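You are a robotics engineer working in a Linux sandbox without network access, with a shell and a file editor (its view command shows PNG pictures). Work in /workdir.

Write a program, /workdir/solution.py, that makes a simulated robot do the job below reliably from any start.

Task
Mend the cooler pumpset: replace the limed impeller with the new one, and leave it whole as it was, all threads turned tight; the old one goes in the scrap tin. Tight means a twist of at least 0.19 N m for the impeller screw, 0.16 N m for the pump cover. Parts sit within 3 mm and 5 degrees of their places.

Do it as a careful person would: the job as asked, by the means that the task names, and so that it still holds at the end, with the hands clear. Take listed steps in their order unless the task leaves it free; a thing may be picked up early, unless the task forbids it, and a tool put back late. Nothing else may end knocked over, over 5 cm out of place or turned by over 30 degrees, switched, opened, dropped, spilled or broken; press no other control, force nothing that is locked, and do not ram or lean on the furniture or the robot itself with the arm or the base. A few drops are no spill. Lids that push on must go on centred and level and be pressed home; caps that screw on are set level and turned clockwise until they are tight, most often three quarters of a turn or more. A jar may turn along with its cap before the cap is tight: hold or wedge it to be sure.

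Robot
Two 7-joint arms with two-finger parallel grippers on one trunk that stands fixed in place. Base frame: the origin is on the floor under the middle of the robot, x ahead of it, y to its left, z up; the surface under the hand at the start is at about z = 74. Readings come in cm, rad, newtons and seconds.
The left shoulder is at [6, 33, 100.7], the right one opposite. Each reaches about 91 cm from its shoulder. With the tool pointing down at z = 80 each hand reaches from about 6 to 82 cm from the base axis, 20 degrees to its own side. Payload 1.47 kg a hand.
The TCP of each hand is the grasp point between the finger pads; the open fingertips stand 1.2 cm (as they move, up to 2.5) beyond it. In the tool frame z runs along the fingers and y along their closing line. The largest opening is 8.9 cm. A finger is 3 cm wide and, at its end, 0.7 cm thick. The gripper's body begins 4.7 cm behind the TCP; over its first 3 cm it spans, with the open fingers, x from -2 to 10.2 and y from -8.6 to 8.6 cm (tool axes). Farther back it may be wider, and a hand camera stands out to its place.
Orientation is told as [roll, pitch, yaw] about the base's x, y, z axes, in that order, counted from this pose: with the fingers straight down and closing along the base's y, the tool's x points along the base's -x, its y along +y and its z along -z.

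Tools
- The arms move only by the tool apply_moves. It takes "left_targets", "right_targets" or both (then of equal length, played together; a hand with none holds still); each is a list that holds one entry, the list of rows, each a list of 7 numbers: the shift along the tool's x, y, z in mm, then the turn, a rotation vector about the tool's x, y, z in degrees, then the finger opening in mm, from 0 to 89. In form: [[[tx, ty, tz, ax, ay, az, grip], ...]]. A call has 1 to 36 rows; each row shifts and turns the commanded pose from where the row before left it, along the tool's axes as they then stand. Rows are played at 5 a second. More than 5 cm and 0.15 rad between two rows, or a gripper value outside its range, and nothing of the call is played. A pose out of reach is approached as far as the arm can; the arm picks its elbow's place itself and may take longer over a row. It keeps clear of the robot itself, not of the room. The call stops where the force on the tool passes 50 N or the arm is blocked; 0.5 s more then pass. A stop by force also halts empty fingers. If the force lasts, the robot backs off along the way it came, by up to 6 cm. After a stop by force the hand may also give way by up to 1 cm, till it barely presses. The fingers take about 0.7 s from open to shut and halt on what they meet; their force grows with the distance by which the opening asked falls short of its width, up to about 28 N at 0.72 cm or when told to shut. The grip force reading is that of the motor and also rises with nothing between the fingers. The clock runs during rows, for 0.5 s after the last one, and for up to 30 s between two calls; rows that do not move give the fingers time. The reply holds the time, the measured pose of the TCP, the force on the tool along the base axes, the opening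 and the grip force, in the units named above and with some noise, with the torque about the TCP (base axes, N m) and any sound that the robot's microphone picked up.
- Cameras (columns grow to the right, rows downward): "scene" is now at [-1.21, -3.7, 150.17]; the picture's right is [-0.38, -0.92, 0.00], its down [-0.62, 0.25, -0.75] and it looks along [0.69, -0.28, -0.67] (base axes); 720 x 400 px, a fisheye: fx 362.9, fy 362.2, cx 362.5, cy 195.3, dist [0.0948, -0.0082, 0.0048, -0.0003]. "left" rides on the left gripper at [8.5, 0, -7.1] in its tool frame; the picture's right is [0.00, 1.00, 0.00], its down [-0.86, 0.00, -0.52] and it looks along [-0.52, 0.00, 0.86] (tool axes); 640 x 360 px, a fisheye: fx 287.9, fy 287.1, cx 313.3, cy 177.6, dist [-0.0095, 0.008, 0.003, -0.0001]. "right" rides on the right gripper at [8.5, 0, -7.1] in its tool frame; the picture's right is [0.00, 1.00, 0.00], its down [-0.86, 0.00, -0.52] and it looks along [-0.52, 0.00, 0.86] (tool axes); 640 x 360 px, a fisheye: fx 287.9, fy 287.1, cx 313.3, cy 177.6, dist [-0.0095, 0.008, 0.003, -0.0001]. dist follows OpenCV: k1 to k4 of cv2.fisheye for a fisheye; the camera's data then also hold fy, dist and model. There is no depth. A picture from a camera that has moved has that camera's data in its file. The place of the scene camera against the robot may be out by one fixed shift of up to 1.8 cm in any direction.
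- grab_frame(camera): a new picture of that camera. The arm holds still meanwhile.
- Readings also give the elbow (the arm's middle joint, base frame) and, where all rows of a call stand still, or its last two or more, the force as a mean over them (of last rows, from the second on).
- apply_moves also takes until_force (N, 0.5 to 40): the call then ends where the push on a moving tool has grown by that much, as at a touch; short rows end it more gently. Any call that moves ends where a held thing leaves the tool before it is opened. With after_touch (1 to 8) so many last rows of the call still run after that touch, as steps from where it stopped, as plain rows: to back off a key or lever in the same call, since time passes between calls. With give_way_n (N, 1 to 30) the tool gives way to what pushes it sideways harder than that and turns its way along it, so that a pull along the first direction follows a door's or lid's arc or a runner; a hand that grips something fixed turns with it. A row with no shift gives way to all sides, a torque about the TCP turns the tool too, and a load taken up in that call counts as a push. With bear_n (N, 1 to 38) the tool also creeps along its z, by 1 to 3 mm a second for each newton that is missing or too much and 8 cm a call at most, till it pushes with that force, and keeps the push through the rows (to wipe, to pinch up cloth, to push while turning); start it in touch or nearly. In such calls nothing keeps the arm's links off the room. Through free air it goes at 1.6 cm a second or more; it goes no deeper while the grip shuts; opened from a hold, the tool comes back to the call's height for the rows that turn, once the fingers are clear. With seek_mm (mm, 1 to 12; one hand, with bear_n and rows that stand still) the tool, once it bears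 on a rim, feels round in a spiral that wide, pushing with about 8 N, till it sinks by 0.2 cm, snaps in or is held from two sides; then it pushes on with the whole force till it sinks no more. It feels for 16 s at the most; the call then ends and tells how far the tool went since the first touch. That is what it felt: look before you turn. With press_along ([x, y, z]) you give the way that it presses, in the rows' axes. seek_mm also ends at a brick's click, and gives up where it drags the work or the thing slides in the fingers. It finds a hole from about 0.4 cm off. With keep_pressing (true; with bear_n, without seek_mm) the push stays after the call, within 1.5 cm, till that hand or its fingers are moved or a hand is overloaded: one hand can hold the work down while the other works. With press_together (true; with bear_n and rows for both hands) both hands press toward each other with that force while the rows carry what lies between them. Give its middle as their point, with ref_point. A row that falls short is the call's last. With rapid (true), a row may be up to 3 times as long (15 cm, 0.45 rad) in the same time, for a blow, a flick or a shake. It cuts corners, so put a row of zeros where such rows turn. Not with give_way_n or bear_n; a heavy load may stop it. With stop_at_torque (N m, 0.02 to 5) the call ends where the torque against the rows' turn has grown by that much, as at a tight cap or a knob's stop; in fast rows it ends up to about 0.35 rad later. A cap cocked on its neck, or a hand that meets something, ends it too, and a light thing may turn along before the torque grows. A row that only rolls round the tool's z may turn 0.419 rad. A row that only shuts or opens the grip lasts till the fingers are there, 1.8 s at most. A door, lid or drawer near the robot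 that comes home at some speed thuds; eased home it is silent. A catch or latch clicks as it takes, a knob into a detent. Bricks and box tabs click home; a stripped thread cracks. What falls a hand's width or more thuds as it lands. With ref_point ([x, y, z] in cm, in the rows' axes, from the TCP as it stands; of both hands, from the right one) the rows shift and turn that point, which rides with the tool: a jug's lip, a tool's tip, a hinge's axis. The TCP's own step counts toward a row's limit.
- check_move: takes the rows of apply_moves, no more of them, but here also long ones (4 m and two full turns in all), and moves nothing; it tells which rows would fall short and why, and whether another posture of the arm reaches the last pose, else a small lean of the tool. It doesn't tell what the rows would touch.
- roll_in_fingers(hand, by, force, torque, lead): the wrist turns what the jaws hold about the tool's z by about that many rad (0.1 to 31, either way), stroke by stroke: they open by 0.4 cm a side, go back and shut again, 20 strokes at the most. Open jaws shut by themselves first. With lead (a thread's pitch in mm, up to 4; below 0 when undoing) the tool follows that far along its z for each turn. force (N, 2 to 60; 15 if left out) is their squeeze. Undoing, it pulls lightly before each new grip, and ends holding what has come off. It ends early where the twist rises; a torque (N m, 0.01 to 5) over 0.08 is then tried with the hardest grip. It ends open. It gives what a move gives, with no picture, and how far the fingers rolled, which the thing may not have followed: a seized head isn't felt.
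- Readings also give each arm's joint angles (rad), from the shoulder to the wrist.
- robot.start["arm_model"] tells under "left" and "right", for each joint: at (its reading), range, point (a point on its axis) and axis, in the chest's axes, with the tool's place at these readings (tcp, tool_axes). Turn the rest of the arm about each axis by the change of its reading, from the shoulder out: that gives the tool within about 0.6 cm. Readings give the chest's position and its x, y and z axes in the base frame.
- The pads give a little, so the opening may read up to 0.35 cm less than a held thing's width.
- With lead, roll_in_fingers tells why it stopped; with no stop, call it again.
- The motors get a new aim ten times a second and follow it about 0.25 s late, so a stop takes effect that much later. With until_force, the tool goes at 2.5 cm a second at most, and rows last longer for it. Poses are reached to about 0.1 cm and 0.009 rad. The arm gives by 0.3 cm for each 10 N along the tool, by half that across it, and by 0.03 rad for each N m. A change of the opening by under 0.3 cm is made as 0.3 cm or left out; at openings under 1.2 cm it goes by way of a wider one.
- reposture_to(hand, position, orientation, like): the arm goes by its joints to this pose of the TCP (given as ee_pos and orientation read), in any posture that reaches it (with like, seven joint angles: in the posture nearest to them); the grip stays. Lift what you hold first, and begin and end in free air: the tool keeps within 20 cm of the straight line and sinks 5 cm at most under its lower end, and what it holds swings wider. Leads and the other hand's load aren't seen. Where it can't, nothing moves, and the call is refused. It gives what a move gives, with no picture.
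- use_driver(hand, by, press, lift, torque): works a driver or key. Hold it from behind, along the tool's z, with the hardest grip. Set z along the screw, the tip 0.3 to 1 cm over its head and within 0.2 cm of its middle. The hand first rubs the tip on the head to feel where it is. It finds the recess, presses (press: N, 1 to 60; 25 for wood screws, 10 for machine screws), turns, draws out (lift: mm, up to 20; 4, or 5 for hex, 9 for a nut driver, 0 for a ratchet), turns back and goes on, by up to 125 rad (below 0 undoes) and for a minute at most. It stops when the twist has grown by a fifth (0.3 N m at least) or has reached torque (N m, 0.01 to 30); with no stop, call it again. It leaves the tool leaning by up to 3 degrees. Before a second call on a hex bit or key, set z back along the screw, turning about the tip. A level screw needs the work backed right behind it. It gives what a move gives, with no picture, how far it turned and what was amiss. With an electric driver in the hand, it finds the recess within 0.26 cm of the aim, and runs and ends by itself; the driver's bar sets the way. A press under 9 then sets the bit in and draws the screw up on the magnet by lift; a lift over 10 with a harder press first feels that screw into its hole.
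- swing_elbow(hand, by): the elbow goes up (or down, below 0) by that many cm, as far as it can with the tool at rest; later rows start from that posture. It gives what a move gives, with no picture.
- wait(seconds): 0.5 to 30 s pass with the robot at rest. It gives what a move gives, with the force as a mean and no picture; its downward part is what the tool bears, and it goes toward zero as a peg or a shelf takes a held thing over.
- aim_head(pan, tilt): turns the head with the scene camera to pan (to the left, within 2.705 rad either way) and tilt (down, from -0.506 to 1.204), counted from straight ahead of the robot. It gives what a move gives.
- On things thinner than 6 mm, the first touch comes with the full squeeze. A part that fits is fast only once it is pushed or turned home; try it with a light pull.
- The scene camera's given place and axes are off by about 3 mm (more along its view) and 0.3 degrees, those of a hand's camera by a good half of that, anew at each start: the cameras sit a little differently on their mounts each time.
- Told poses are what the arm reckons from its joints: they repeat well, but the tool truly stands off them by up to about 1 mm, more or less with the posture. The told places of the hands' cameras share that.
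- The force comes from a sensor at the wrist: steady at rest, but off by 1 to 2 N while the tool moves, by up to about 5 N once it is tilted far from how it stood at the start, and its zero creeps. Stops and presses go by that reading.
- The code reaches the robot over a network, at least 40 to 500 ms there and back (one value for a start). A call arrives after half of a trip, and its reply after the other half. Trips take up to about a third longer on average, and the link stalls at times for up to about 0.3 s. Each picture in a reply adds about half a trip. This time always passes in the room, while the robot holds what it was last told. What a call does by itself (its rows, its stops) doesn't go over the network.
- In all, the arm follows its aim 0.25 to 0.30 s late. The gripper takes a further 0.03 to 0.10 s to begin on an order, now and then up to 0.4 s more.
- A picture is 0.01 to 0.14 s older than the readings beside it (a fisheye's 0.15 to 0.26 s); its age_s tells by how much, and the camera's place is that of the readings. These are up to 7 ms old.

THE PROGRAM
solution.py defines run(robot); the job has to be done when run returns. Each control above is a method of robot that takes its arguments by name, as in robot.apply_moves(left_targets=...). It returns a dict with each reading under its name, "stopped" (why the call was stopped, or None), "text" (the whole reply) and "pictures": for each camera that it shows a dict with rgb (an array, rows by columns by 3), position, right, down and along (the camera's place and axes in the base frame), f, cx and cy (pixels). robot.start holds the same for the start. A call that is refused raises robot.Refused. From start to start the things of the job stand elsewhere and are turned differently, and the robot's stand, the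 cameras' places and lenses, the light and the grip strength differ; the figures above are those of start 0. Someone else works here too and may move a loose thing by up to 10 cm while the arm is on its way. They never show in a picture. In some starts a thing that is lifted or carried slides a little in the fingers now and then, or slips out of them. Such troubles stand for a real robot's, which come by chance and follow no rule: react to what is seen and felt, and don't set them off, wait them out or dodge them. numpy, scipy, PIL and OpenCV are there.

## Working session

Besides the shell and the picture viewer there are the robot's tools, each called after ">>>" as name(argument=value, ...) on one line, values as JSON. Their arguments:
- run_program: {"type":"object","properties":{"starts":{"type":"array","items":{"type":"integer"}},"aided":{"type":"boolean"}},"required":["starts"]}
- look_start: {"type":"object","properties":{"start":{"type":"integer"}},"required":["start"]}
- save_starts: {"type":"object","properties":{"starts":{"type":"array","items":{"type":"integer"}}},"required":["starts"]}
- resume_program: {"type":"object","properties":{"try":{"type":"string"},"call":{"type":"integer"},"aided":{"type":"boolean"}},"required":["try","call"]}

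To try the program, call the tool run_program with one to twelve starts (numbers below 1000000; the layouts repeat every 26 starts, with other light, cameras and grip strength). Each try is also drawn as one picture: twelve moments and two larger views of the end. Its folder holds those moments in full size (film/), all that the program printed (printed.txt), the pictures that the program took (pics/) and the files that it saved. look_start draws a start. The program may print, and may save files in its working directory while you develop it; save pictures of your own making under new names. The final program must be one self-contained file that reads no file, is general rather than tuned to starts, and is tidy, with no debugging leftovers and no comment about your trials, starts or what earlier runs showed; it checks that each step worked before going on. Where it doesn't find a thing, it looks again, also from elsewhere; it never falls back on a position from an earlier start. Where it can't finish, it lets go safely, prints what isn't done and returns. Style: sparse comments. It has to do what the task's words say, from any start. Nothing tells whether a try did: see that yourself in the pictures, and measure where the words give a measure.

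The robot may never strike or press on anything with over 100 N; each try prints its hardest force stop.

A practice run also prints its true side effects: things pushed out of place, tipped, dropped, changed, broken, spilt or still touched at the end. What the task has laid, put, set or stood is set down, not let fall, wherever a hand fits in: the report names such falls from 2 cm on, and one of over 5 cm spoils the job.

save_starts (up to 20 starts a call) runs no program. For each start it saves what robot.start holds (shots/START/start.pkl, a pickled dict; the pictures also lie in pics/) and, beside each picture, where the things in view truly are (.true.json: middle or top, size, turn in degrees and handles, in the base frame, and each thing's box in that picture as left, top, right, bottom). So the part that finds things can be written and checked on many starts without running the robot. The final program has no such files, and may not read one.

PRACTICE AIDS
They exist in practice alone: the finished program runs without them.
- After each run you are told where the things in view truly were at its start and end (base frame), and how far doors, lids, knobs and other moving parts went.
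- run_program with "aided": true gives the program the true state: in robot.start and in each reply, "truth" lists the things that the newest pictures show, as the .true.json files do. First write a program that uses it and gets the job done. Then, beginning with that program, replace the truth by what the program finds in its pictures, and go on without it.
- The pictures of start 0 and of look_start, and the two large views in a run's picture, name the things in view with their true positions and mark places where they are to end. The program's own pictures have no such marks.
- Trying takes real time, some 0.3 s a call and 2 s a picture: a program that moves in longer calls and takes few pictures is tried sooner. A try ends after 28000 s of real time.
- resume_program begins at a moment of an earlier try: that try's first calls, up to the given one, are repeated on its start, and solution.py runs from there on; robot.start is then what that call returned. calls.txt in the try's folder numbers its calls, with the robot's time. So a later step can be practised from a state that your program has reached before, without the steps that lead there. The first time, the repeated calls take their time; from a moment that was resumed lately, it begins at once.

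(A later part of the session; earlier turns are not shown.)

```bash
cd /workdir; cat src/b_arm.py src/c_bench.py
```

```text
@dataclass
class Pose:
    """TCP place, turn about the vertical (not wrapped) and a level rotation vector that tilts the tool."""
    p: np.ndarray
    yaw: float
    tilt: np.ndarray = field(default_factory=lambda: np.zeros(3))

    @property
    def axes(self):
        turn = Rotation.from_rotvec(self.tilt, degrees=True) * Rotation.from_euler('z', self.yaw, degrees=True)
        return turn.as_matrix() * [-1, 1, -1]

    def beyond(self, length):
        return self.p + length * self.axes[:, 2]

    def placing(self, offset, point):
        """The same attitude, with the point at that offset in the tool frame."""
        return replace(self, p=point - self.axes @ offset)

    def raised(self, height):
        return replace(self, p=self.p + height * UP)

    def toward(self, other, share):
        return Pose(*(a + share * (b - a) for a, b in zip(vars(self).values(), vars(other).values())))

    def share(self, goal, now):
        """How much of the way to the goal lies behind the third pose."""
        way, gone = (np.append(pose.p - self.p, 0.05 * (pose.yaw - self.yaw)) for pose in (goal, now))
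        return gone @ way / (way @ way + 1e-9)

    def to_base(self, points):
        return points @ self.axes.T + self.p


def pitched(yaw, pitch):
    """An attitude with the fingers closing level and the hand leaning toward its camera's side."""
    return Pose(np.zeros(3), yaw, -pitch * heading(yaw + 90))


class Load:
    """How a part lies in the hand. The slant of its axis counts from the hand's, toward the camera."""

    def __init__(self, part, pose, foot, axis=UP):
        self.part, self.yaw = part, pose.yaw
        self.foot = (foot - pose.p) @ pose.axes * [1, 0, 1]
        x, y, z = axis @ pose.axes
        self.slant, self.skew = np.degrees(np.arctan2(x + 1e-6, -z)), abs(y)

    def balls(self):
        points = self.part.hull(self.foot, np.array([np.sin(np.radians(self.slant)), 0, -np.cos(np.radians(self.slant))]))
        return np.column_stack([points, np.zeros(len(points))])


def hand_balls(opening):
    """Balls in the tool frame that cover the hand, as rows of x, y, z, radius; the first eight are the fingers."""
    half = opening / 2
    finger = [(-0.8, half + 0.3, 1.8, 0.7), (0.8, half + 0.3, 1.8, 0.7), (0, half + 0.7, -1.0, 1.6),
              (0, half + 1.9, -4.5, 2.2), (0, 2.5, -10.0, 4.0)]
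    return np.array([(x, side * y, z, r) for x, y, z, r in finger for side in (-1, 1)]
                    + [(0, 0, -16, 4.8), (0, 0, -24, 6.5), (8.5, 0, -7.0, 2.6), (5, 0, -10, 2.2)])


class Link:
    """The robot, with its latest readings."""

    def __init__(self, robot):
        self.robot, self.last = robot, robot.start

    def call(self, name, **arguments):
        try:
            reply = getattr(self.robot, name)(**arguments)
        except self.robot.Refused as refusal:
            raise Trouble(f'{name} was refused: {refusal}')
        if 'left_ee_pos' in reply:
            self.last = reply
        return reply

    def picture(self, camera):
        return self.call('grab_frame', camera=camera)['pictures'][camera]


class Arm:
    REACH = 64.4

    def __init__(self, link, name):
        self.link, self.name = link, name
        self.side = 1 if name == 'left' else -1
        self.shoulder = np.array([6.0, 33.0 * self.side, 100.7])
        self.opening = min(self.width, 8.9)
        self.load, self.parked, self.mishaps = None, False, []
        self.resync()

    def read(self, key):
        return np.array(self.link.last[f'{self.name}_{key}'], float)

    @property
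    def width(self):
        return float(self.read('grip_width'))

    @property
    def z(self):
        return float(self.read('ee_pos')[2])

    @property
    def hang(self):
        return float(np.linalg.norm(self.load.foot)) if self.load else 2.5

    @property
    def pose(self):
        p = self.read('ee_pos')
        turn = Rotation.from_euler('xyz', self.read('orientation'))
        axis = turn.apply(UP)
        tilt = unit(np.cross(UP, axis)) * np.degrees(np.arctan2(np.hypot(*axis[:2]), axis[2]))
        yaw = (Rotation.from_rotvec(-tilt, degrees=True) * turn).as_rotvec(degrees=True)[2]
        rough = self.bearing(p) + self.side * np.degrees(self.read('joint angles')[6] + np.pi)
        return Pose(p, yaw + 360 * round((rough - yaw) / 360), tilt)

    def resync(self):
        self.aim, self.readings = self.pose, 1

    def bearing(self, p):
        return float(np.degrees(np.arctan2(p[1] - self.shoulder[1], p[0] - self.shoulder[0])))

    def yaws(self, p):
        """The lowest and highest yaw that the last joint allows at this place."""
        return sorted(self.bearing(p) + self.side * spin for spin in (30, 330))

    def stretch(self, pose):
        """Distance from the shoulder to the wrist."""
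        flange, axis = pose.beyond(-24.7), pose.axes[:, 2]
        back = self.shoulder - flange
        return float(np.linalg.norm(back - 7.6 * unit(back - axis * (back @ axis))))

    def misgiving(self, pose):
        """How near the pose comes to those in which the arm was held up."""
        mark = np.array([8.0, 0, -24.0])
        return sum(max(10 - np.linalg.norm(pose.to_base(mark) - other.to_base(mark)), 0) for other in self.mishaps)

    def strain(self, pose):
        """How far the wrist would be from where it has room: off the trunk and both shoulders, and within reach."""
        flange, stretch = pose.beyond(-24.7), self.stretch(pose)
        return self.misgiving(pose) + max(stretch - self.REACH, 39 - stretch, 22 - flange[0],
                                          28 - apart(flange, self.shoulder * [1, -1, 1]), 0)

    def held_up(self, why):
        self.mishaps.append(self.pose)
        return Trouble(why)

    def within_reach(self, pose, reach=REACH):
        """The pose, leaned about the lowest point of hand and load as far as the reach demands."""
        outward = heading(self.bearing(pose.p) - 90)
        for lean in np.arange(0, 50, 0.5):
            leaned = replace(pose, tilt=pose.tilt + lean * outward).placing(self.hang * UP, pose.beyond(self.hang))
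            if self.stretch(leaned) <= reach:
                return leaned
        raise Trouble(f'a place is out of reach of the {self.name} arm')

    def rows_between(self, a, b, step, roll):
        rolls = np.array_equal(a.tilt, b.tilt) and np.linalg.norm(b.p - a.p) < 0.3
        turn = abs(b.yaw - a.yaw) / roll if rolls else (abs(b.yaw - a.yaw) + np.linalg.norm(b.tilt - a.tilt)) / 8.0
        count = int(np.ceil(max(np.linalg.norm(b.p - a.p) / step, turn, 1)))
        poses = [a.toward(b, i / count) for i in range(count + 1)]
        rows = []
        for first, second in zip(poses, poses[1:]):
            turn = Rotation.from_matrix(first.axes.T @ second.axes).as_rotvec(degrees=True)
            shift = 10 * (second.p - first.p) @ first.axes
            rows.append([float(v) for v in (*shift, *turn * [not rolls, not rolls, 1], 10 * self.opening)])
        return rows

    def go(self, *moves, step=4.0, roll=23.5, empty=False, **options):
        """Plays poses, finger openings and pauses (None); returns whether a stop that was asked for ended them."""
        start, rows = self.aim, []
        for move in moves:
            if isinstance(move, float):
                self.opening = move
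                if move > 0:
                    self.load = None
            goal = move if isinstance(move, Pose) else self.aim
            rows += self.rows_between(self.aim, goal, step, roll)
            self.aim = goal
        for first in range(0, len(rows), 36):
            reply = self.link.call('apply_moves', **{f'{self.name}_targets': [rows[first:first + 36]]}, **options)
            if reply['stopped'] or 'out of reach' in reply['text']:
                self.aim = start.toward(self.aim, start.share(self.aim, self.pose))
                break
        self.follow('bear_n' in options)
        self.check_load()
        if 'out of reach' in reply['text'] or reply['stopped'] and not options and not empty:
            self.resync()
            raise self.held_up(f'the {self.name} arm did not get where it should')
        return bool(reply['stopped'])

    def follow(self, lost):
        """Draws the reckoned aim toward the readings, which scatter about it by the joints' friction."""
        pose = self.pose
        pushed = np.linalg.norm(self.read('force')) > 2.0
        if lost or np.linalg.norm(pose.p - self.aim.p) > (4.0 if pushed else 0.6):
            self.resync()
        elif not pushed and abs(pose.yaw - self.aim.yaw) < 2.0:
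            self.readings += 1
            self.aim = self.aim.toward(pose, max(1 / self.readings, 0.15))

    def check_load(self):
        if self.load and self.width < 0.4 * self.load.part.width:
            part, self.load = self.load.part, None
            raise part.lose(np.append(self.pose.p[:2], TABLE + 2), f'the {part.name} slipped out of the fingers')

    def holds(self, width):
        return abs(self.width - width) < 0.25

    def release(self, *moves):
        self.go(min(self.width + 1.6, 8.9), *moves, step=2.0)

    def lower(self, goal, force=3.0, step=0.15, past=0.0, short=0.2):
        """Goes down till it is at the goal or meets something; returns how far above the goal it ended."""
        for _ in range(4):
            before = self.z
            met = self.go(goal.raised(-past), step=step, until_force=force)
            pressed = np.linalg.norm(self.read('force')) > force + 3.0
            if not met or pressed or self.z < goal.p[2] + short or self.z > before - 0.06:
                break
        return self.z - goal.p[2]

    @property
    def twisted(self):
        joints = self.read('joint angles')
        return abs(joints[0]) > 2.2 or abs(joints[2]) > 1.6

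    def unwind(self, pose):
        """Goes to the pose by the joints, with the elbow in the arm's upright plane."""
        bearing, out = self.bearing(pose.p), (apart(pose.p, self.shoulder) - 47) / 17
        like = [np.radians(-self.side * bearing), 0.8 * out, 0, 1.7 - 0.7 * out, 0, 1.4,
                np.radians(self.side * (pose.yaw - bearing) - 180)]
        orientation = Rotation.from_matrix(pose.axes * [-1, 1, -1]).as_euler('xyz')
        self.link.call('reposture_to', hand=self.name, position=pose.p.tolist(),
                       orientation=orientation.tolist(), like=[float(v) for v in like])
        self.resync()

    def view(self):
        pose = self.pose
        hidden = [pose.to_base(points) for points in finger_hulls(self.width)]
        return View(self.link.picture(self.name), hidden)


class Bench:
    """Where things are, and how the hands get about between them."""

    def __init__(self, robot):
        self.link = Link(robot)
        self.arms = self.left, self.right = Arm(self.link, 'left'), Arm(self.link, 'right')
        self.parts = make_parts()
        self.strainer, self.cover, self.old, self.new, self.screw, self.driver, self.tin = self.parts
        self.pump = self.holster = self.worker = None
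        self.flats = 0.0
        self.overviews, self.records, self.finds = 0, [], []

    def seat(self, part):
        return self.pump + part.seat * UP

    @property
    def turn(self):
        """How the pump's board is turned, by where the screwdriver's block stands."""
        return np.exp(1j * np.angle(complex(*(self.holster - self.pump)[:2]) / (4 - 27j)))

    def obstacles(self, but=None):
        """Upright boxes with round corners, as rows of x, y, half length, half width, radius, bottom and top."""
        pump = [(0, 0, 0, 4.2, 0, 8.3), (0, 0, 0, 3.8, 0, 13.5), (0, 0, 0, 3.2, 0, 14.7), (0, 0, 0, 2.5, 0, 18.2)]
        spout, board = (-5.2j, 0, 1.0, 0.8, 10.5, 12.5), (0, 5.5, 8.5, 0, 0, 1.8)
        block, card = (4 - 24j, 2.0, 5.0, 0, 0, 5.0), (30 + 24j, 0, 16.0, 7.0, 0, 27.0)
        origin, turn, things = complex(*self.pump[:2]), self.turn, []
        for at, *size in [*pump, spout, board, block, card]:
            things.append(((origin + turn * at).real, (origin + turn * at).imag, *size))
        things += [(*wall[:2], 0, 0, 1.8, 0, self.tin.height) for wall in self.tin.at + 6.2 * circle(12)]
        for part in (part for part in self.parts if part not in (but, self.tin)):
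            lost = part.state == 'lost'
            if part.state == 'fitted' or lost and (part.at is None or apart(part.at, self.pump) < 8):
                things.append((*self.pump[:2], 0, 0, part.radius, 0, part.seat + part.height))
            if part.state == 'laid':
                things.append((*part.at[:2], 0, 0, part.radius, 0, part.at[2] + part.height - TABLE))
            elif lost and part.at is not None:
                things.append((*part.at[:2], 0, 0, 1.2 * part.radius, 0, part.at[2] + part.radius - TABLE))
        return np.array(things) + [0, 0, 0, 0, 0, TABLE, TABLE]

    def level_gaps(self, points, things):
        away = (points[..., None, :2] - things[:, :2]) @ [1, 1j] / self.turn
        return beyond_corner(abs(away.real) - things[:, 2], abs(away.imag) - things[:, 3]) - things[:, 4]

    def gaps(self, spots, but=None):
        return self.level_gaps(spots, self.obstacles(but)).min(-1)

    def ground(self, spots, below):
        """The height of the highest top under each spot, of those below the given height."""
        things = self.obstacles(self.screw)
        return np.where((self.level_gaps(spots, things) < 0) & (things[:, 6] < below), things[:, 6], TABLE).max(-1)

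    def clearance(self, points, but=None):
        things, z = self.obstacles(but), points[..., 2:]
        return beyond_corner(self.level_gaps(points, things), np.maximum(things[:, 5] - z, z - things[:, 6])).min(-1)

    def room(self, pose, opening, but=None, shifts=np.zeros(3)):
        """The least gap between the hand and anything else, there and on the way down; the bench stops no finger."""
        balls = hand_balls(opening)
        shifts = np.reshape(shifts, (-1, 3))
        shifts = np.vstack([shifts, *(shifts[[0, -1]] + height * UP for height in (3, 6, 9))])
        centres = pose.to_base(balls[:, :3]) + shifts[:, None]
        gaps = self.clearance(centres, but)
        gaps[:, 8:] = np.minimum(gaps[:, 8:], centres[:, 8:, 2] - TABLE)
        return float((gaps - balls[:, 3]).min())

    def clear_height(self, arm, pose, things):
        """The least height of the TCP, at this place and attitude, that keeps hand and load well clear."""
        balls = hand_balls(max(arm.opening, arm.width))
        if arm.load:
            balls = np.vstack([balls, arm.load.balls()])
        centres, wide = pose.to_base(balls[:, :3]), balls[:, 3:]
        tops = np.where(self.level_gaps(centres, things) < wide + 2.8, things[:, 6] + 2.8, TABLE + 4.5).max(1)
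        return pose.p[2] + float(np.max(tops + wide[:, 0] - centres[:, 2]))

    def free_spot(self, arms, gap=9.0, alone=False):
        """A place on the bench that these arms reach well; what one arm alone needs goes to that arm's side."""
        spots = grid(((25 + gap, 66), (-50, 50)), 2.0, TABLE)
        reaches = [np.linalg.norm(spots[:, :2] - arm.shoulder[:2], axis=1) for arm in arms]
        cost = (np.linalg.norm(spots - self.pump, axis=1) + 25 * np.maximum(gap - self.gaps(spots), 0)
                + sum(20 * np.maximum(reach - 72 + gap, 0) + 6 * np.maximum(50 - reach, 0) for reach in reaches)
                + alone * np.maximum(16 - arms[0].side * spots[:, 1], 0))
        return spots[np.argmin(cost)]

    def travel(self, arm, goal, step=4.0):
        """Goes to the goal with the other arm out of the way."""
        self.park(self.left if arm is self.right else self.right)
        self.cross(arm, goal, step)

    def route(self, arm, start, goal, bulge):
        """The cost and the poses of a way that bends aside by so much; a load stays as low as it can."""
        count = int(max((apart(start.p, goal.p) + abs(bulge)) / 3.0, np.linalg.norm(goal.tilt - start.tilt) / 7)) + 2
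        first, last = start.yaw, goal.yaw
        if min(apart(start.p, arm.shoulder), apart(goal.p, arm.shoulder)) < 54 or bulge:
            # Near its highest yaw the arm swings its elbow out, and would twist round close by the shoulder.
            first, last = (min(pose.yaw, arm.yaws(pose.p)[1] - 60) for pose in (start, goal))
        if start.p[2] < goal.p[2]:
            first = np.clip(first, last - 7 * count, last + 7 * count)
        else:
            last = np.clip(last, first - 7 * count, first + 7 * count)
        legs = [(start.yaw, first, 0, 0), (first, last, 0, 1), (last, goal.yaw, 1, 1)]
        marks = [np.linspace((a, begin), (b, end), count if begin < end else int(np.ceil(abs(b - a) / 23)), False)
                 for a, b, begin, end in legs]
        aside, poses = bulge * np.cross(UP, unit((goal.p - start.p) * [1, 1, 0])), []
        for yaw, share in np.vstack([*marks, (goal.yaw, 1)]):
            pose = start.toward(goal, share)
            poses.append(Pose(pose.p + aside * 4 * share * (1 - share), yaw, pose.tilt))
        places, things = np.array([pose.p for pose in poses]), self.obstacles()
        wanted = np.minimum(places[:, 2], min(start.p[2], goal.p[2]) if arm.load else np.inf)
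        wanted = np.maximum(wanted, [self.clear_height(arm, pose, things) for pose in poses])
        way = np.append(0, np.cumsum(np.linalg.norm(np.diff(places[:, :2], axis=0), axis=1)))
        heights = np.max(wanted - 2.5 * np.maximum(abs(way - way[:, None]) - 2.0, 0), 1)
        poses = [pose.raised(z - pose.p[2]) for pose, z in zip(poses, heights)]
        climb = abs(np.diff([start.p[2], *heights, goal.p[2]])).sum()
        awkward = [max(arm.strain(pose), 46 - apart(pose.p, arm.shoulder), 36 - pose.p[0]) for pose in poses]
        aloft = np.diff(way) @ (heights[1:] - heights.min()) * bool(arm.load)
        return way[-1] + climb + 0.2 * aloft + 2 * sum(awkward), poses

    def cross(self, arm, goal, step=4.0):
        """Goes over or round whatever lies in the way."""
        arm.parked = False
        if not arm.load and (arm.twisted or arm.read('joint angles')[1] < -0.5 and arm.z > 105):
            if arm.z < 104:
                arm.go(arm.within_reach(arm.aim.raised(104 - arm.z)))
            arm.unwind(self.parking(arm))
        routes = [self.route(arm, arm.aim, goal, bulge) for bulge in (0, 6, -6, 12, -12, 18, -18)]
        poses = min(routes, key=lambda route: route[0])[1]
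        log('route', arm.name, arm.load and arm.load.part.name, int(np.argmin([r[0] for r in routes])), arm.aim.p.round(), goal.p.round(), [int(p.p[2]) for p in poses])
        if poses[0].p[2] > arm.aim.p[2] + 1:
            poses.insert(0, poses[0])
        if poses[-1].p[2] > goal.p[2] + 1:
            poses += [poses[-1], goal.raised(1.0)]
        arm.go(*map(arm.within_reach, [*poses, goal]), None, step=step)

    def parking(self, arm):
        p = np.array([55.0, 54.0 * arm.side, 102.0])
        return Pose(p, np.mean(arm.yaws(p)))

    def park(self, arm):
        if not arm.parked:
            pose = self.parking(arm)
            low, high = arm.yaws(pose.p)
            self.cross(arm, replace(pose, yaw=np.clip(arm.aim.yaw, low + 30, high - 60)))
            arm.parked = True

    def overview(self):
        """Three views of the bench with both hands drawn back, each time from a little elsewhere."""
        for arm in self.arms:
            if self.holster is not None and arm.z < 108:
                self.park(arm)
        x, y, pan = [(36, 36, 0.0), (42, 40, -0.3), (42, 30, 0.3)][self.overviews % 3]
        self.overviews += 1
        for arm in self.arms:
            p = np.array([x, y * arm.side, 111.0])
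            arm.unwind(Pose(p, arm.bearing(p) + 30 * arm.side, np.array([-12.0 * arm.side, -12, 0])))
            arm.parked = False
        self.link.call('aim_head', pan=pan, tilt=0.9)
        return [View(self.link.picture('scene')), self.left.view(), self.right.view()]

    def watch(self):
        """Four views of the pump's surroundings, always from the same places."""
        views = {}
        for arm in sorted(self.arms, key=lambda one: one.parked):
            for yaw in (205 * arm.side, 285 * arm.side):
                arm.opening = 8.9
                self.travel(arm, arm.within_reach(Pose(self.pump + 27 * UP - 8 * heading(yaw), yaw)))
                views[yaw] = arm.view()
        return [views[yaw] for yaw in sorted(views)]

    def laid_hulls(self):
        return [part.hull(part.at) for part in self.parts if part.state == 'laid' and part is not self.tin]

    def record(self):
        """Pictures to compare with, should the screw or the limed impeller fall: neither has a telling colour."""
        self.records = self.records or [(view, self.laid_hulls()) for view in self.watch()]

    def changes(self):
        known = self.laid_hulls() + [self.cover.hull(self.seat(self.cover))]
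        return [view.subtract(earlier, known + hulls) for view, (earlier, hulls) in zip(self.watch(), self.records)]

    def look_round(self, point, close=False):
        """Three near views of a place, from three sides and from as low as there is room."""
        arm = min(self.arms, key=lambda one: abs(apart(one.shoulder, point) - 55) + 8 * one.parked - one.side * point[1] / 2)
        low, high = arm.yaws(point)
        arm.opening, views = 1.2 if close else 8.9, []
        for side in sorted(np.linspace(low + 20, high - 80, 3), reverse=arm.aim.yaw > low + 120):
            options = []
            for height, yaw in product(np.arange(3.5 if close else 10, 28, 2), side + np.array([0, 18, -18, 35, -35])):
                beyond = 3.2 if close else 3.5 - 0.7 * height
                pose = arm.within_reach(Pose(point + height * UP + beyond * heading(yaw), yaw))
                crowding = 10 * max(2.5 - self.room(pose, arm.opening, self.screw), 0) + arm.strain(pose)
                options.append((height + crowding + abs(yaw - side) / 20, pose))
            self.travel(arm, min(options, key=lambda option: option[0])[1])
            views.append(arm.view())
        return views

    def hiding_places(self, part):
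        area, step = ((25.0, 86.0), (-54.0, 54.0)), 0.35 * part.radius
        if part is self.screw:
            points = grid(area, step, TABLE)
            points[:, 2] = self.ground(points, TABLE + 2) + part.LYING
            points = points[self.clearance(points, part) > -0.3]
            return points[sum(np.linalg.norm(points - at, axis=1) < 1.0 for at in self.finds) + 0 * points[:, 0] < 3]
        points = np.vstack([cube(area, step, TABLE, TABLE + 8), cube(around(self.pump, 7), step, TABLE + 8, TABLE + 24),
                            cube(around(self.holster, 3), step, TABLE + 8, TABLE + 12)])
        return points[np.hypot(points[:, 0] - 6, abs(points[:, 1]) - 33) < 84]

    def search(self, part):
        """Foot and axis of a lost part: by what has changed, by near views, and by views of the whole bench."""
        points = self.hiding_places(part)
        if part in (self.old, self.screw) and self.records and (part.at is None or self.gaps(part.at, part) < 10):
            foot, axis, score = part.locate(self.changes(), points, 2 if part is self.old else 3)
            log('find', part.name, 'changes', foot, axis, score)
            if score >= part.least:
                part.at = foot + part.middle * axis
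                if self.gaps(part.at, part) < 4 or part is self.screw:
                    return foot, axis
        for attempt in range(10):
            guess, least = part.at, part.least
            if guess is None:
                foot, axis, score = part.locate(self.overview(), points, 2 if attempt < 5 else 1)
                least /= 2
            else:
                gaps = np.linalg.norm((points - guess)[:, :2], axis=1)
                foot, axis, score = part.locate(self.look_round(guess), points[gaps < 16], 3)
                if score < least:
                    points = points[gaps > 6]
            log('find', part.name, guess, foot, axis, score)
            part.at = foot + part.middle * axis if score >= least else None
            if guess is not None and part.at is not None and np.linalg.norm(part.at - guess) < 4:
                return foot, axis
        self.finds = []
        raise Trouble(f'the {part.name} is not to be found')

    def find(self, part):
        foot, axis = self.search(part)
        if part is not self.screw:
            return foot, axis
        self.finds.append(part.at)
        return part.attitude(self.look_round(part.at, close=True))

    def sight(self, arm, part):
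        """Looks at an upright part from close by; returns whether it is still about where it was thought to be."""
        view = arm.view()
        at, score = part.fit([view], around(part.at, 12.0), part.at[2])
        log('sight', part.name, at, score)
        if score < 0.4:
            raise part.lose(part.at if part is self.tin else None, f'the {part.name} is not where it was')
        moved, part.at = apart(at, part.at), at
        if part is self.driver:
            rim, turn = np.multiply.outer([1.65, 1.75, 1.85, 1.95], circle(72)), circle(72) @ [1, 1j, 0]
            yellow = view.sample(view.mask('yellow'), at + 8.6 * UP + rim).mean(0)
            self.flats += (np.degrees(np.angle(-yellow @ turn ** 4)) / 4 - 5 - self.flats + 45) % 90 - 45
            log('flats', self.flats)
        return moved < 2.5
```

```bash
cd /workdir; cat src/d_hands.py
```

```text
class Handling(Bench):
    """Picking things up, putting them down, and getting back what has fallen."""
    PITCHES = (-65, 30)

    def plan_grip(self, arm, part, turn):
        """The cost and pose of the best grip from above; with a turn, the hand is upright and can turn so far."""
        low, high = arm.yaws(part.at)
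        yaws = np.arange(low - 15, high - turn - 44, 15)
        if part is self.driver:
            yaws = [low - 15 + (self.flats - turn - low + 15) % 180]
        options = []
        for pitch in [0] if turn else [0, 8, -8, 16, -16, 24, -24, 32, -32]:
            for yaw in yaws:
                poses = [pitched(yaw + some, pitch).placing(2.5 * UP, part.at + (part.grip - 2.5) * UP)
                         for some in np.arange(0, turn + 1, 45)]
                if arm.stretch(poses[0].raised(2.5)) <= arm.REACH:
                    room = min(self.room(pose, part.width + 2.0, part) for pose in poses)
                    cost = abs(pitch) / 16 + 2 * max(2.5 - room, 0) + abs(yaw + turn - high + 60) / 600
                    if room > -0.3:
                        options.append((cost + arm.misgiving(poses[0]) / 4, poses[0]))
        return min(options, key=lambda option: option[0], default=(np.inf, None))

    def shut(self, arm, part, *moves):
        arm.go(*moves, 0.0)
        if not arm.holds(part.width):
            arm.release()
            raise part.lose(arm.pose.beyond(part.grip - part.middle), f'the fingers missed the {part.name}')

    def centre(self, arm, part, pose):
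        """Grips twice, a quarter turn apart, which centres a loose part in the hand and the hand on a fast one."""
        moves = []
        for turn in (90, 0):
            self.shut(arm, part, *moves)
            closing = pose.axes[:, 1]
            pose = replace(pose, p=pose.p + closing * ((arm.pose.p - pose.p) @ closing), yaw=pose.yaw + turn)
            moves = [part.width + 1.4, replace(arm.aim, yaw=pose.yaw), pose, None]
        return pose

    def hold(self, arm, part, pose):
        arm.load, part.state = Load(part, pose, pose.beyond(2.5) - (part.grip - 2.5) * UP), 'held'

    def take(self, arm, part, centred=True):
        for _ in range(4):
            cost, pose = self.plan_grip(arm, part, 90 * centred)
            log('plan', part.name, cost, pose)
            if pose is None:
                raise Trouble(f'there is no room to grip the {part.name}')
            arm.opening = part.width + 2.2
            self.travel(arm, pose.raised(max(6.0, 10.0 - part.grip)))
            before = part.at
            if self.sight(arm, part):
                break
        else:
            raise Trouble(f'the {part.name} does not stay in its place')
        pose = replace(pose, p=pose.p + part.at - before)
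        if part is self.driver:
            pose.yaw += (self.flats - pose.yaw + 45) % 90 - 45
        arm.go(pose.raised(part.height - part.grip + 3.5), step=2.0)
        if arm.lower(pose, force=5.0, step=0.5) > 0.4:
            raise part.lose(part.at + part.middle * UP, f'the fingers met something above the {part.name}')
        if centred:
            pose = self.centre(arm, part, pose)
        else:
            self.shut(arm, part)
        self.hold(arm, part, pose)

    def grips_across(self, part, foot, axis):
        """Ways to grip a fallen part round its body, with their cost; those that can turn it upright are cheap."""
        middle, depth = foot + part.middle * axis, part.middle * axis[2] + part.sink(axis[2]) - 0.15
        pitches = range(self.PITCHES[0], 1 if part is self.screw else self.PITCHES[1] + 1, 5)
        for arm, skew, pitch in product(self.arms, range(0, 360, 30 if part.height < 4 else 180), pitches):
            # The lowest corner of the fingers goes down to whatever the part lies on.
            level, steep = abs(heading(pitch)[:2]) + 1e-6
            inward = min(0.45 if part is self.screw else 1.5, 0.5 * depth / steep)
            offset = np.array([(1.5 - inward) * (1 if pitch > 0 else -1), 0,
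                               tip_reach(2 * part.radius) - min(2.0, (depth - inward * steep) / level)])
            low, high = arm.yaws(middle)
            yaw = low - 15 + (np.degrees(np.arctan2(axis[1], axis[0])) + skew - low + 15) % 360
            pose = pitched(yaw, pitch).placing(offset, middle)
            if yaw > high + 15 or arm.stretch(pose.raised(4.0)) > arm.REACH:
                continue
            load, room = Load(part, pose, foot, axis), self.room(pose, 2 * part.radius + 2.0, part)
            rights = self.rights(arm, load)
            if room > -0.1 and (rights or part is not self.screw):
                cost = self.tilt_left(load) / 15 if rights else 5 + self.tilt_left(load) / 30 + 5 * load.skew
                yield cost + 4 * max(1.5 - room, 0) + arm.strain(pose) / 2 + abs(pitch) / 40 + 0.5 * arm.parked, arm, pose

    def come_down(self, arm, pose, part, least):
        """Goes down beside a fallen part, by feel wherever the room is small; returns how far above the pose it ends."""
        heights = least + np.arange(0, 22, 2)
        height = next((one for one in heights if self.room(pose.raised(one), arm.opening, part) > 2.5), heights[-1])
        self.travel(arm, pose.raised(height))
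        return arm.lower(pose, force=3.0, step=0.4, short=0.4 * part.radius)

    def shoves(self, part, foot, axis):
        """Ways to push a part into the open with the shut fingertips: cost, arm, first pose and stroke."""
        body, middle = part.hull(foot, axis), foot + part.middle * axis
        floor, top = max(body[:, 2].min(), self.ground(middle, middle[2])), body[:, 2].max()
        snug = min(self.clearance(body, part).min(), 0.0) - 0.3
        tilts = np.vstack([np.zeros(3), 14 * circle(6), 27 * circle(8), 40 * circle(8)])
        for way, length, aside, rise in product(circle(16), (3, 7, 12), (0, 0.9, -0.9), (0.9, 2.5)):
            behind = np.max((middle - body) @ way) + 1.3 + 0.35 * (top - floor - rise)
            tip = np.append(middle[:2], floor + rise) - behind * way + aside * np.cross(UP, way)
            lane, end = np.linspace(0, (length + 1) * way, 6), middle + length * way
            if (tip[2] > top - 0.4 or self.clearance(body + lane[:, None], part).min() < snug
                    or self.clearance(tip + lane + UP, part).min() < 1.0):
                continue
            gain = min(self.gaps(end, part), 8) + min(apart(end, self.pump), 16) / 4 - abs(end[0] - 54) / 6 - length / 8
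            across = np.degrees(np.arctan2(way[1], way[0])) + 90
            for arm, half_turn, tilt in product(self.arms, (0, 180), tilts):
                low, high = arm.yaws(tip)
                pose = Pose(tip, low + (across + half_turn - low) % 360, tilt).placing(tip_reach(0) * UP, tip)
                ends = [pose.raised(4.0), replace(pose, p=pose.p + lane[-1]).raised(4.0)]
                if pose.yaw < high and max(map(arm.stretch, ends)) <= arm.REACH:
                    room = self.room(pose, 0.0, part, lane)
                    if room > 0.2:
                        cost = 4 * max(1.2 - room, 0) + np.linalg.norm(tilt) / 25 + abs(aside) + rise / 2
                        yield cost + max(map(arm.strain, ends)) + 0.5 * arm.parked - gain, arm, pose, lane[-1]

    def shove(self, part, foot, axis):
        """Pushes a part out of a tight place; this also tips a screw over that stands on its head."""
        part.state, part.at = 'lost', foot + part.middle * axis
        cost, arm, pose, stroke = min(self.shoves(part, foot, axis), key=lambda way: way[0], default=[np.inf] * 4)
        log('shove', part.name, np.degrees(np.arccos(axis[2])), cost, pose, stroke)
        for other in (self.strainer, self.cover, self.old, self.new):
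            if cost > -2 and other.state == 'laid' and apart(other.at, part.at) < other.radius + part.radius + 5:
                if min(self.plan_grip(one, other, 0)[0] for one in self.arms) < 6:
                    return self.shift(other)
        if np.isinf(cost):
            raise Trouble(f'there is no room to get at the {part.name}')
        arm.opening = 0.0
        if self.come_down(arm, pose, part, part.hull(foot, axis)[:, 2].max() - pose.p[2] + 5.0) > 0.5:
            raise arm.held_up(f'the fingers met something beside the {part.name}')
        start = arm.aim.raised(max(arm.z - pose.p[2], 0))
        arm.go(replace(start, p=start.p + stroke), step=0.5, until_force=8)
        arm.mishaps.append(pose)
        part.at = part.at + (arm.aim.p - start.p) * [1, 1, 0] - unit(stroke)
        arm.go(replace(arm.aim, p=arm.aim.p - 0.4 * unit(stroke)), arm.within_reach(arm.aim.raised(4.0)), step=1.0)

    def take_across(self, arm, pose, part, foot, axis):
        arm.opening = min(2 * part.radius + 2.0, 8.9)
        gap = self.come_down(arm, pose, part, part.radius + 3.5)
        if gap > 0.6 * part.radius:
            raise arm.held_up(f'the fingers met something above the fallen {part.name}')
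        arm.go(arm.aim.raised(0.15 * (gap > 0.1)), 0.0)
        if not 1.0 < arm.width / part.radius < 2.4:
            arm.release()
            raise arm.held_up(f'the fingers missed the fallen {part.name}')
        arm.load, part.at = Load(part, replace(pose, p=arm.pose.p), foot, axis), None

    def tilt_left(self, load):
        return abs(load.slant + np.clip(-load.slant, *self.PITCHES))

    def hole(self, part):
        """Where a part that cannot stand by itself is kept: in its block, or in the limed impeller's bore."""
        if part is self.screw:
            return self.old.at + (part.seat - self.old.seat) * UP
        return self.holster if part is self.driver else None

    def rights(self, arm, load):
        """Whether the hand can lean so far that the part goes into its hole, or comes upright when it is let go."""
        part, hole = load.part, self.hole(load.part)
        if load.skew > 0.2 or hole is not None and apart(hole, arm.shoulder) > 76:
            return False
        bears = {self.driver: 3, self.screw: 15}.get(part, 0.7 * np.degrees(np.arctan2(part.radius, part.middle)))
        return self.tilt_left(load) < bears

    def plan_put(self, arm, spot, upright=True):
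        """The pose that stands the load on the spot, or lays it so that a leaning hand can come at it."""
        part, slant = arm.load.part, arm.load.slant
        pitch = np.clip(np.sign(slant) * (0 if upright else 60 if part is self.screw else 90) - slant, *self.PITCHES)
        foot = spot + part.sink(np.cos(np.radians(slant + pitch))) * UP * (abs(slant + pitch) > 1)
        low, high = arm.yaws(spot)
        yaws = np.clip(arm.load.yaw + np.arange(-360, 361, 15), low - 15, high - 45)

        def cost(yaw, lean):
            pose = pitched(yaw, lean).placing(arm.load.foot, foot)
            return (2 * max(2.5 - self.room(pose, arm.width + 1.6, part), 0) + abs(yaw - arm.load.yaw) / 300
                    + abs(lean) / 60 * (arm.strain(pose) + max(abs(arm.stretch(pose.raised(3.0)) - 53) - 8, 0))
                    + arm.misgiving(pose) / 4)

        leans = [pitch] if upright else [pitch, pitch, *self.PITCHES]
        yaw = min(yaws, key=lambda one: sum(cost(one, lean) for lean in leans))
        return pitched(yaw, pitch).placing(arm.load.foot, foot)

    def let_go(self, arm, spot):
        part = arm.load.part
        if part.state == 'held':
            part.state, part.at = 'laid', spot
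        else:
            part.at = arm.aim.beyond(1.0)
        arm.release(arm.within_reach(arm.aim.raised(max(part.height - part.grip + 4.0, 3.0))))

    def put(self, arm, spot, upright=True):
        part = arm.load.part
        pose = arm.within_reach(self.plan_put(arm, spot, upright))
        self.travel(arm, pose.raised(3.0), step=3.0)
        gap = arm.lower(pose, force=2.5, step=0.3, past=1.5, short=0.5)
        log('put', part.name, spot, gap)
        self.let_go(arm, spot)

    def put_in_hole(self, arm, foot):
        """Slides the load down a hole, feeling about for it if need be; returns whether it went in."""
        part = arm.load.part
        pose = self.plan_put(arm, foot)
        self.travel(arm, pose.raised(part.entry + 2.5), step=3.0)
        for shift in (0, 0.6, -0.6, 1.2, -1.2) if part is self.driver else (0, 0.3, -0.3):
            trial = replace(pose, p=pose.p + shift * heading(pose.yaw))
            arm.go(arm.aim.raised(0.4 * bool(shift)), replace(trial, p=np.append(trial.p[:2], arm.aim.p[2] + 0.4)))
            gap = arm.lower(trial, force=1.3 * part.entry, step=0.07 * part.entry, past=0.6, short=0.3 * part.entry)
            if gap > 0.3 * part.entry and part is self.driver:
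                arm.go(None, None, None, bear_n=5, seek_mm=5, press_along=(-UP @ trial.axes).tolist())
                gap = arm.lower(arm.aim.raised(pose.p[2] - arm.z), force=6.0, step=0.3, past=0.6, short=1.2)
            log('hole', part.name, shift, gap)
            if gap < 0.65 * part.entry:
                self.let_go(arm, foot)
                part.state, part.at = 'laid' if part is self.driver else 'riding', foot
                return True
        return False

    def put_away(self, arm):
        part = arm.load.part
        upright = self.rights(arm, arm.load)
        if part in (self.driver, self.screw):
            if upright and self.put_in_hole(arm, self.hole(part)):
                return
            part.state, part.at, upright = 'lost', None, False
        if part is self.driver and arm is self.left:
            spot = self.free_spot(self.arms, gap=14.0)
        elif part.state == 'lost':
            spot = self.free_spot([arm], gap=15.0)
        elif part in (self.strainer, self.cover) and arm is self.worker:
            spot = self.free_spot([arm], alone=True)
        else:
            spot = self.free_spot([arm, self.worker] + [self.left] * (part is self.old))
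        self.put(arm, spot, upright)

    def shift(self, part):
        """Moves an upright part to where there is room round it."""
        arm = min(self.arms, key=lambda one: self.plan_grip(one, part, 0)[0] + (one is not self.worker))
        if self.plan_grip(arm, part, 0)[0] > 8:
            self.shove(part, part.at, UP)
            self.retrieve(part)
        else:
            self.take(arm, part, centred=False)
            self.put_away(arm)

    def recover(self, part):
        """Takes a lost part one move nearer to standing in a known place."""
        if part is self.tin:
            at, score = part.fit(self.overview(), BENCH, TABLE)
            if score > 0.3:
                part.state, part.at = 'laid', at
            return
        foot, axis = self.find(part)
        off_seat = np.linalg.norm(foot + part.height / 2 * (axis - UP) - self.seat(part))
        if part is self.driver and axis[2] > 0.95 and apart(foot, self.holster) < 2:
            part.state, part.at = 'laid', self.holster
        elif part.seat and abs(axis[2]) > 0.9 and off_seat < 1.3:
            part.state = 'fitted'
        elif axis[2] < 0.99 or part is self.driver:
            grips = self.grips_across(part, foot, axis)
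            cost, arm, pose = min(grips, key=lambda grip: grip[0], default=(np.inf, None, None))
            log('across', part.name, np.degrees(np.arccos(axis[2])), cost, pose, pose and Load(part, pose, foot, axis).slant, pose and Load(part, pose, foot, axis).skew)
            if cost > 16:
                return self.shove(part, foot, axis)
            self.take_across(arm, pose, part, foot, axis)
            self.put_away(arm)
        else:
            part.state, part.at = 'laid', foot + part.middle * (axis - UP)
            if part.at[2] < TABLE + 0.8:
                part.at[2] = TABLE
            else:
                self.shift(part)

    def retrieve(self, part):
        for _ in range(5):
            if part.state == 'lost':
                self.recover(part)
        if part.state == 'lost':
            raise Trouble(f'the {part.name} does not come upright')

    def empty_hands(self):
        for arm in self.arms:
            if arm.load and arm.load.part.state != 'fitted':
                self.put_away(arm)
            elif arm.opening == 0 and arm.width > 0.3:
                arm.release()

    def clear_up(self):
        self.empty_hands()
        for part in self.parts:
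            if part is not self.screw:
                self.retrieve(part)
```

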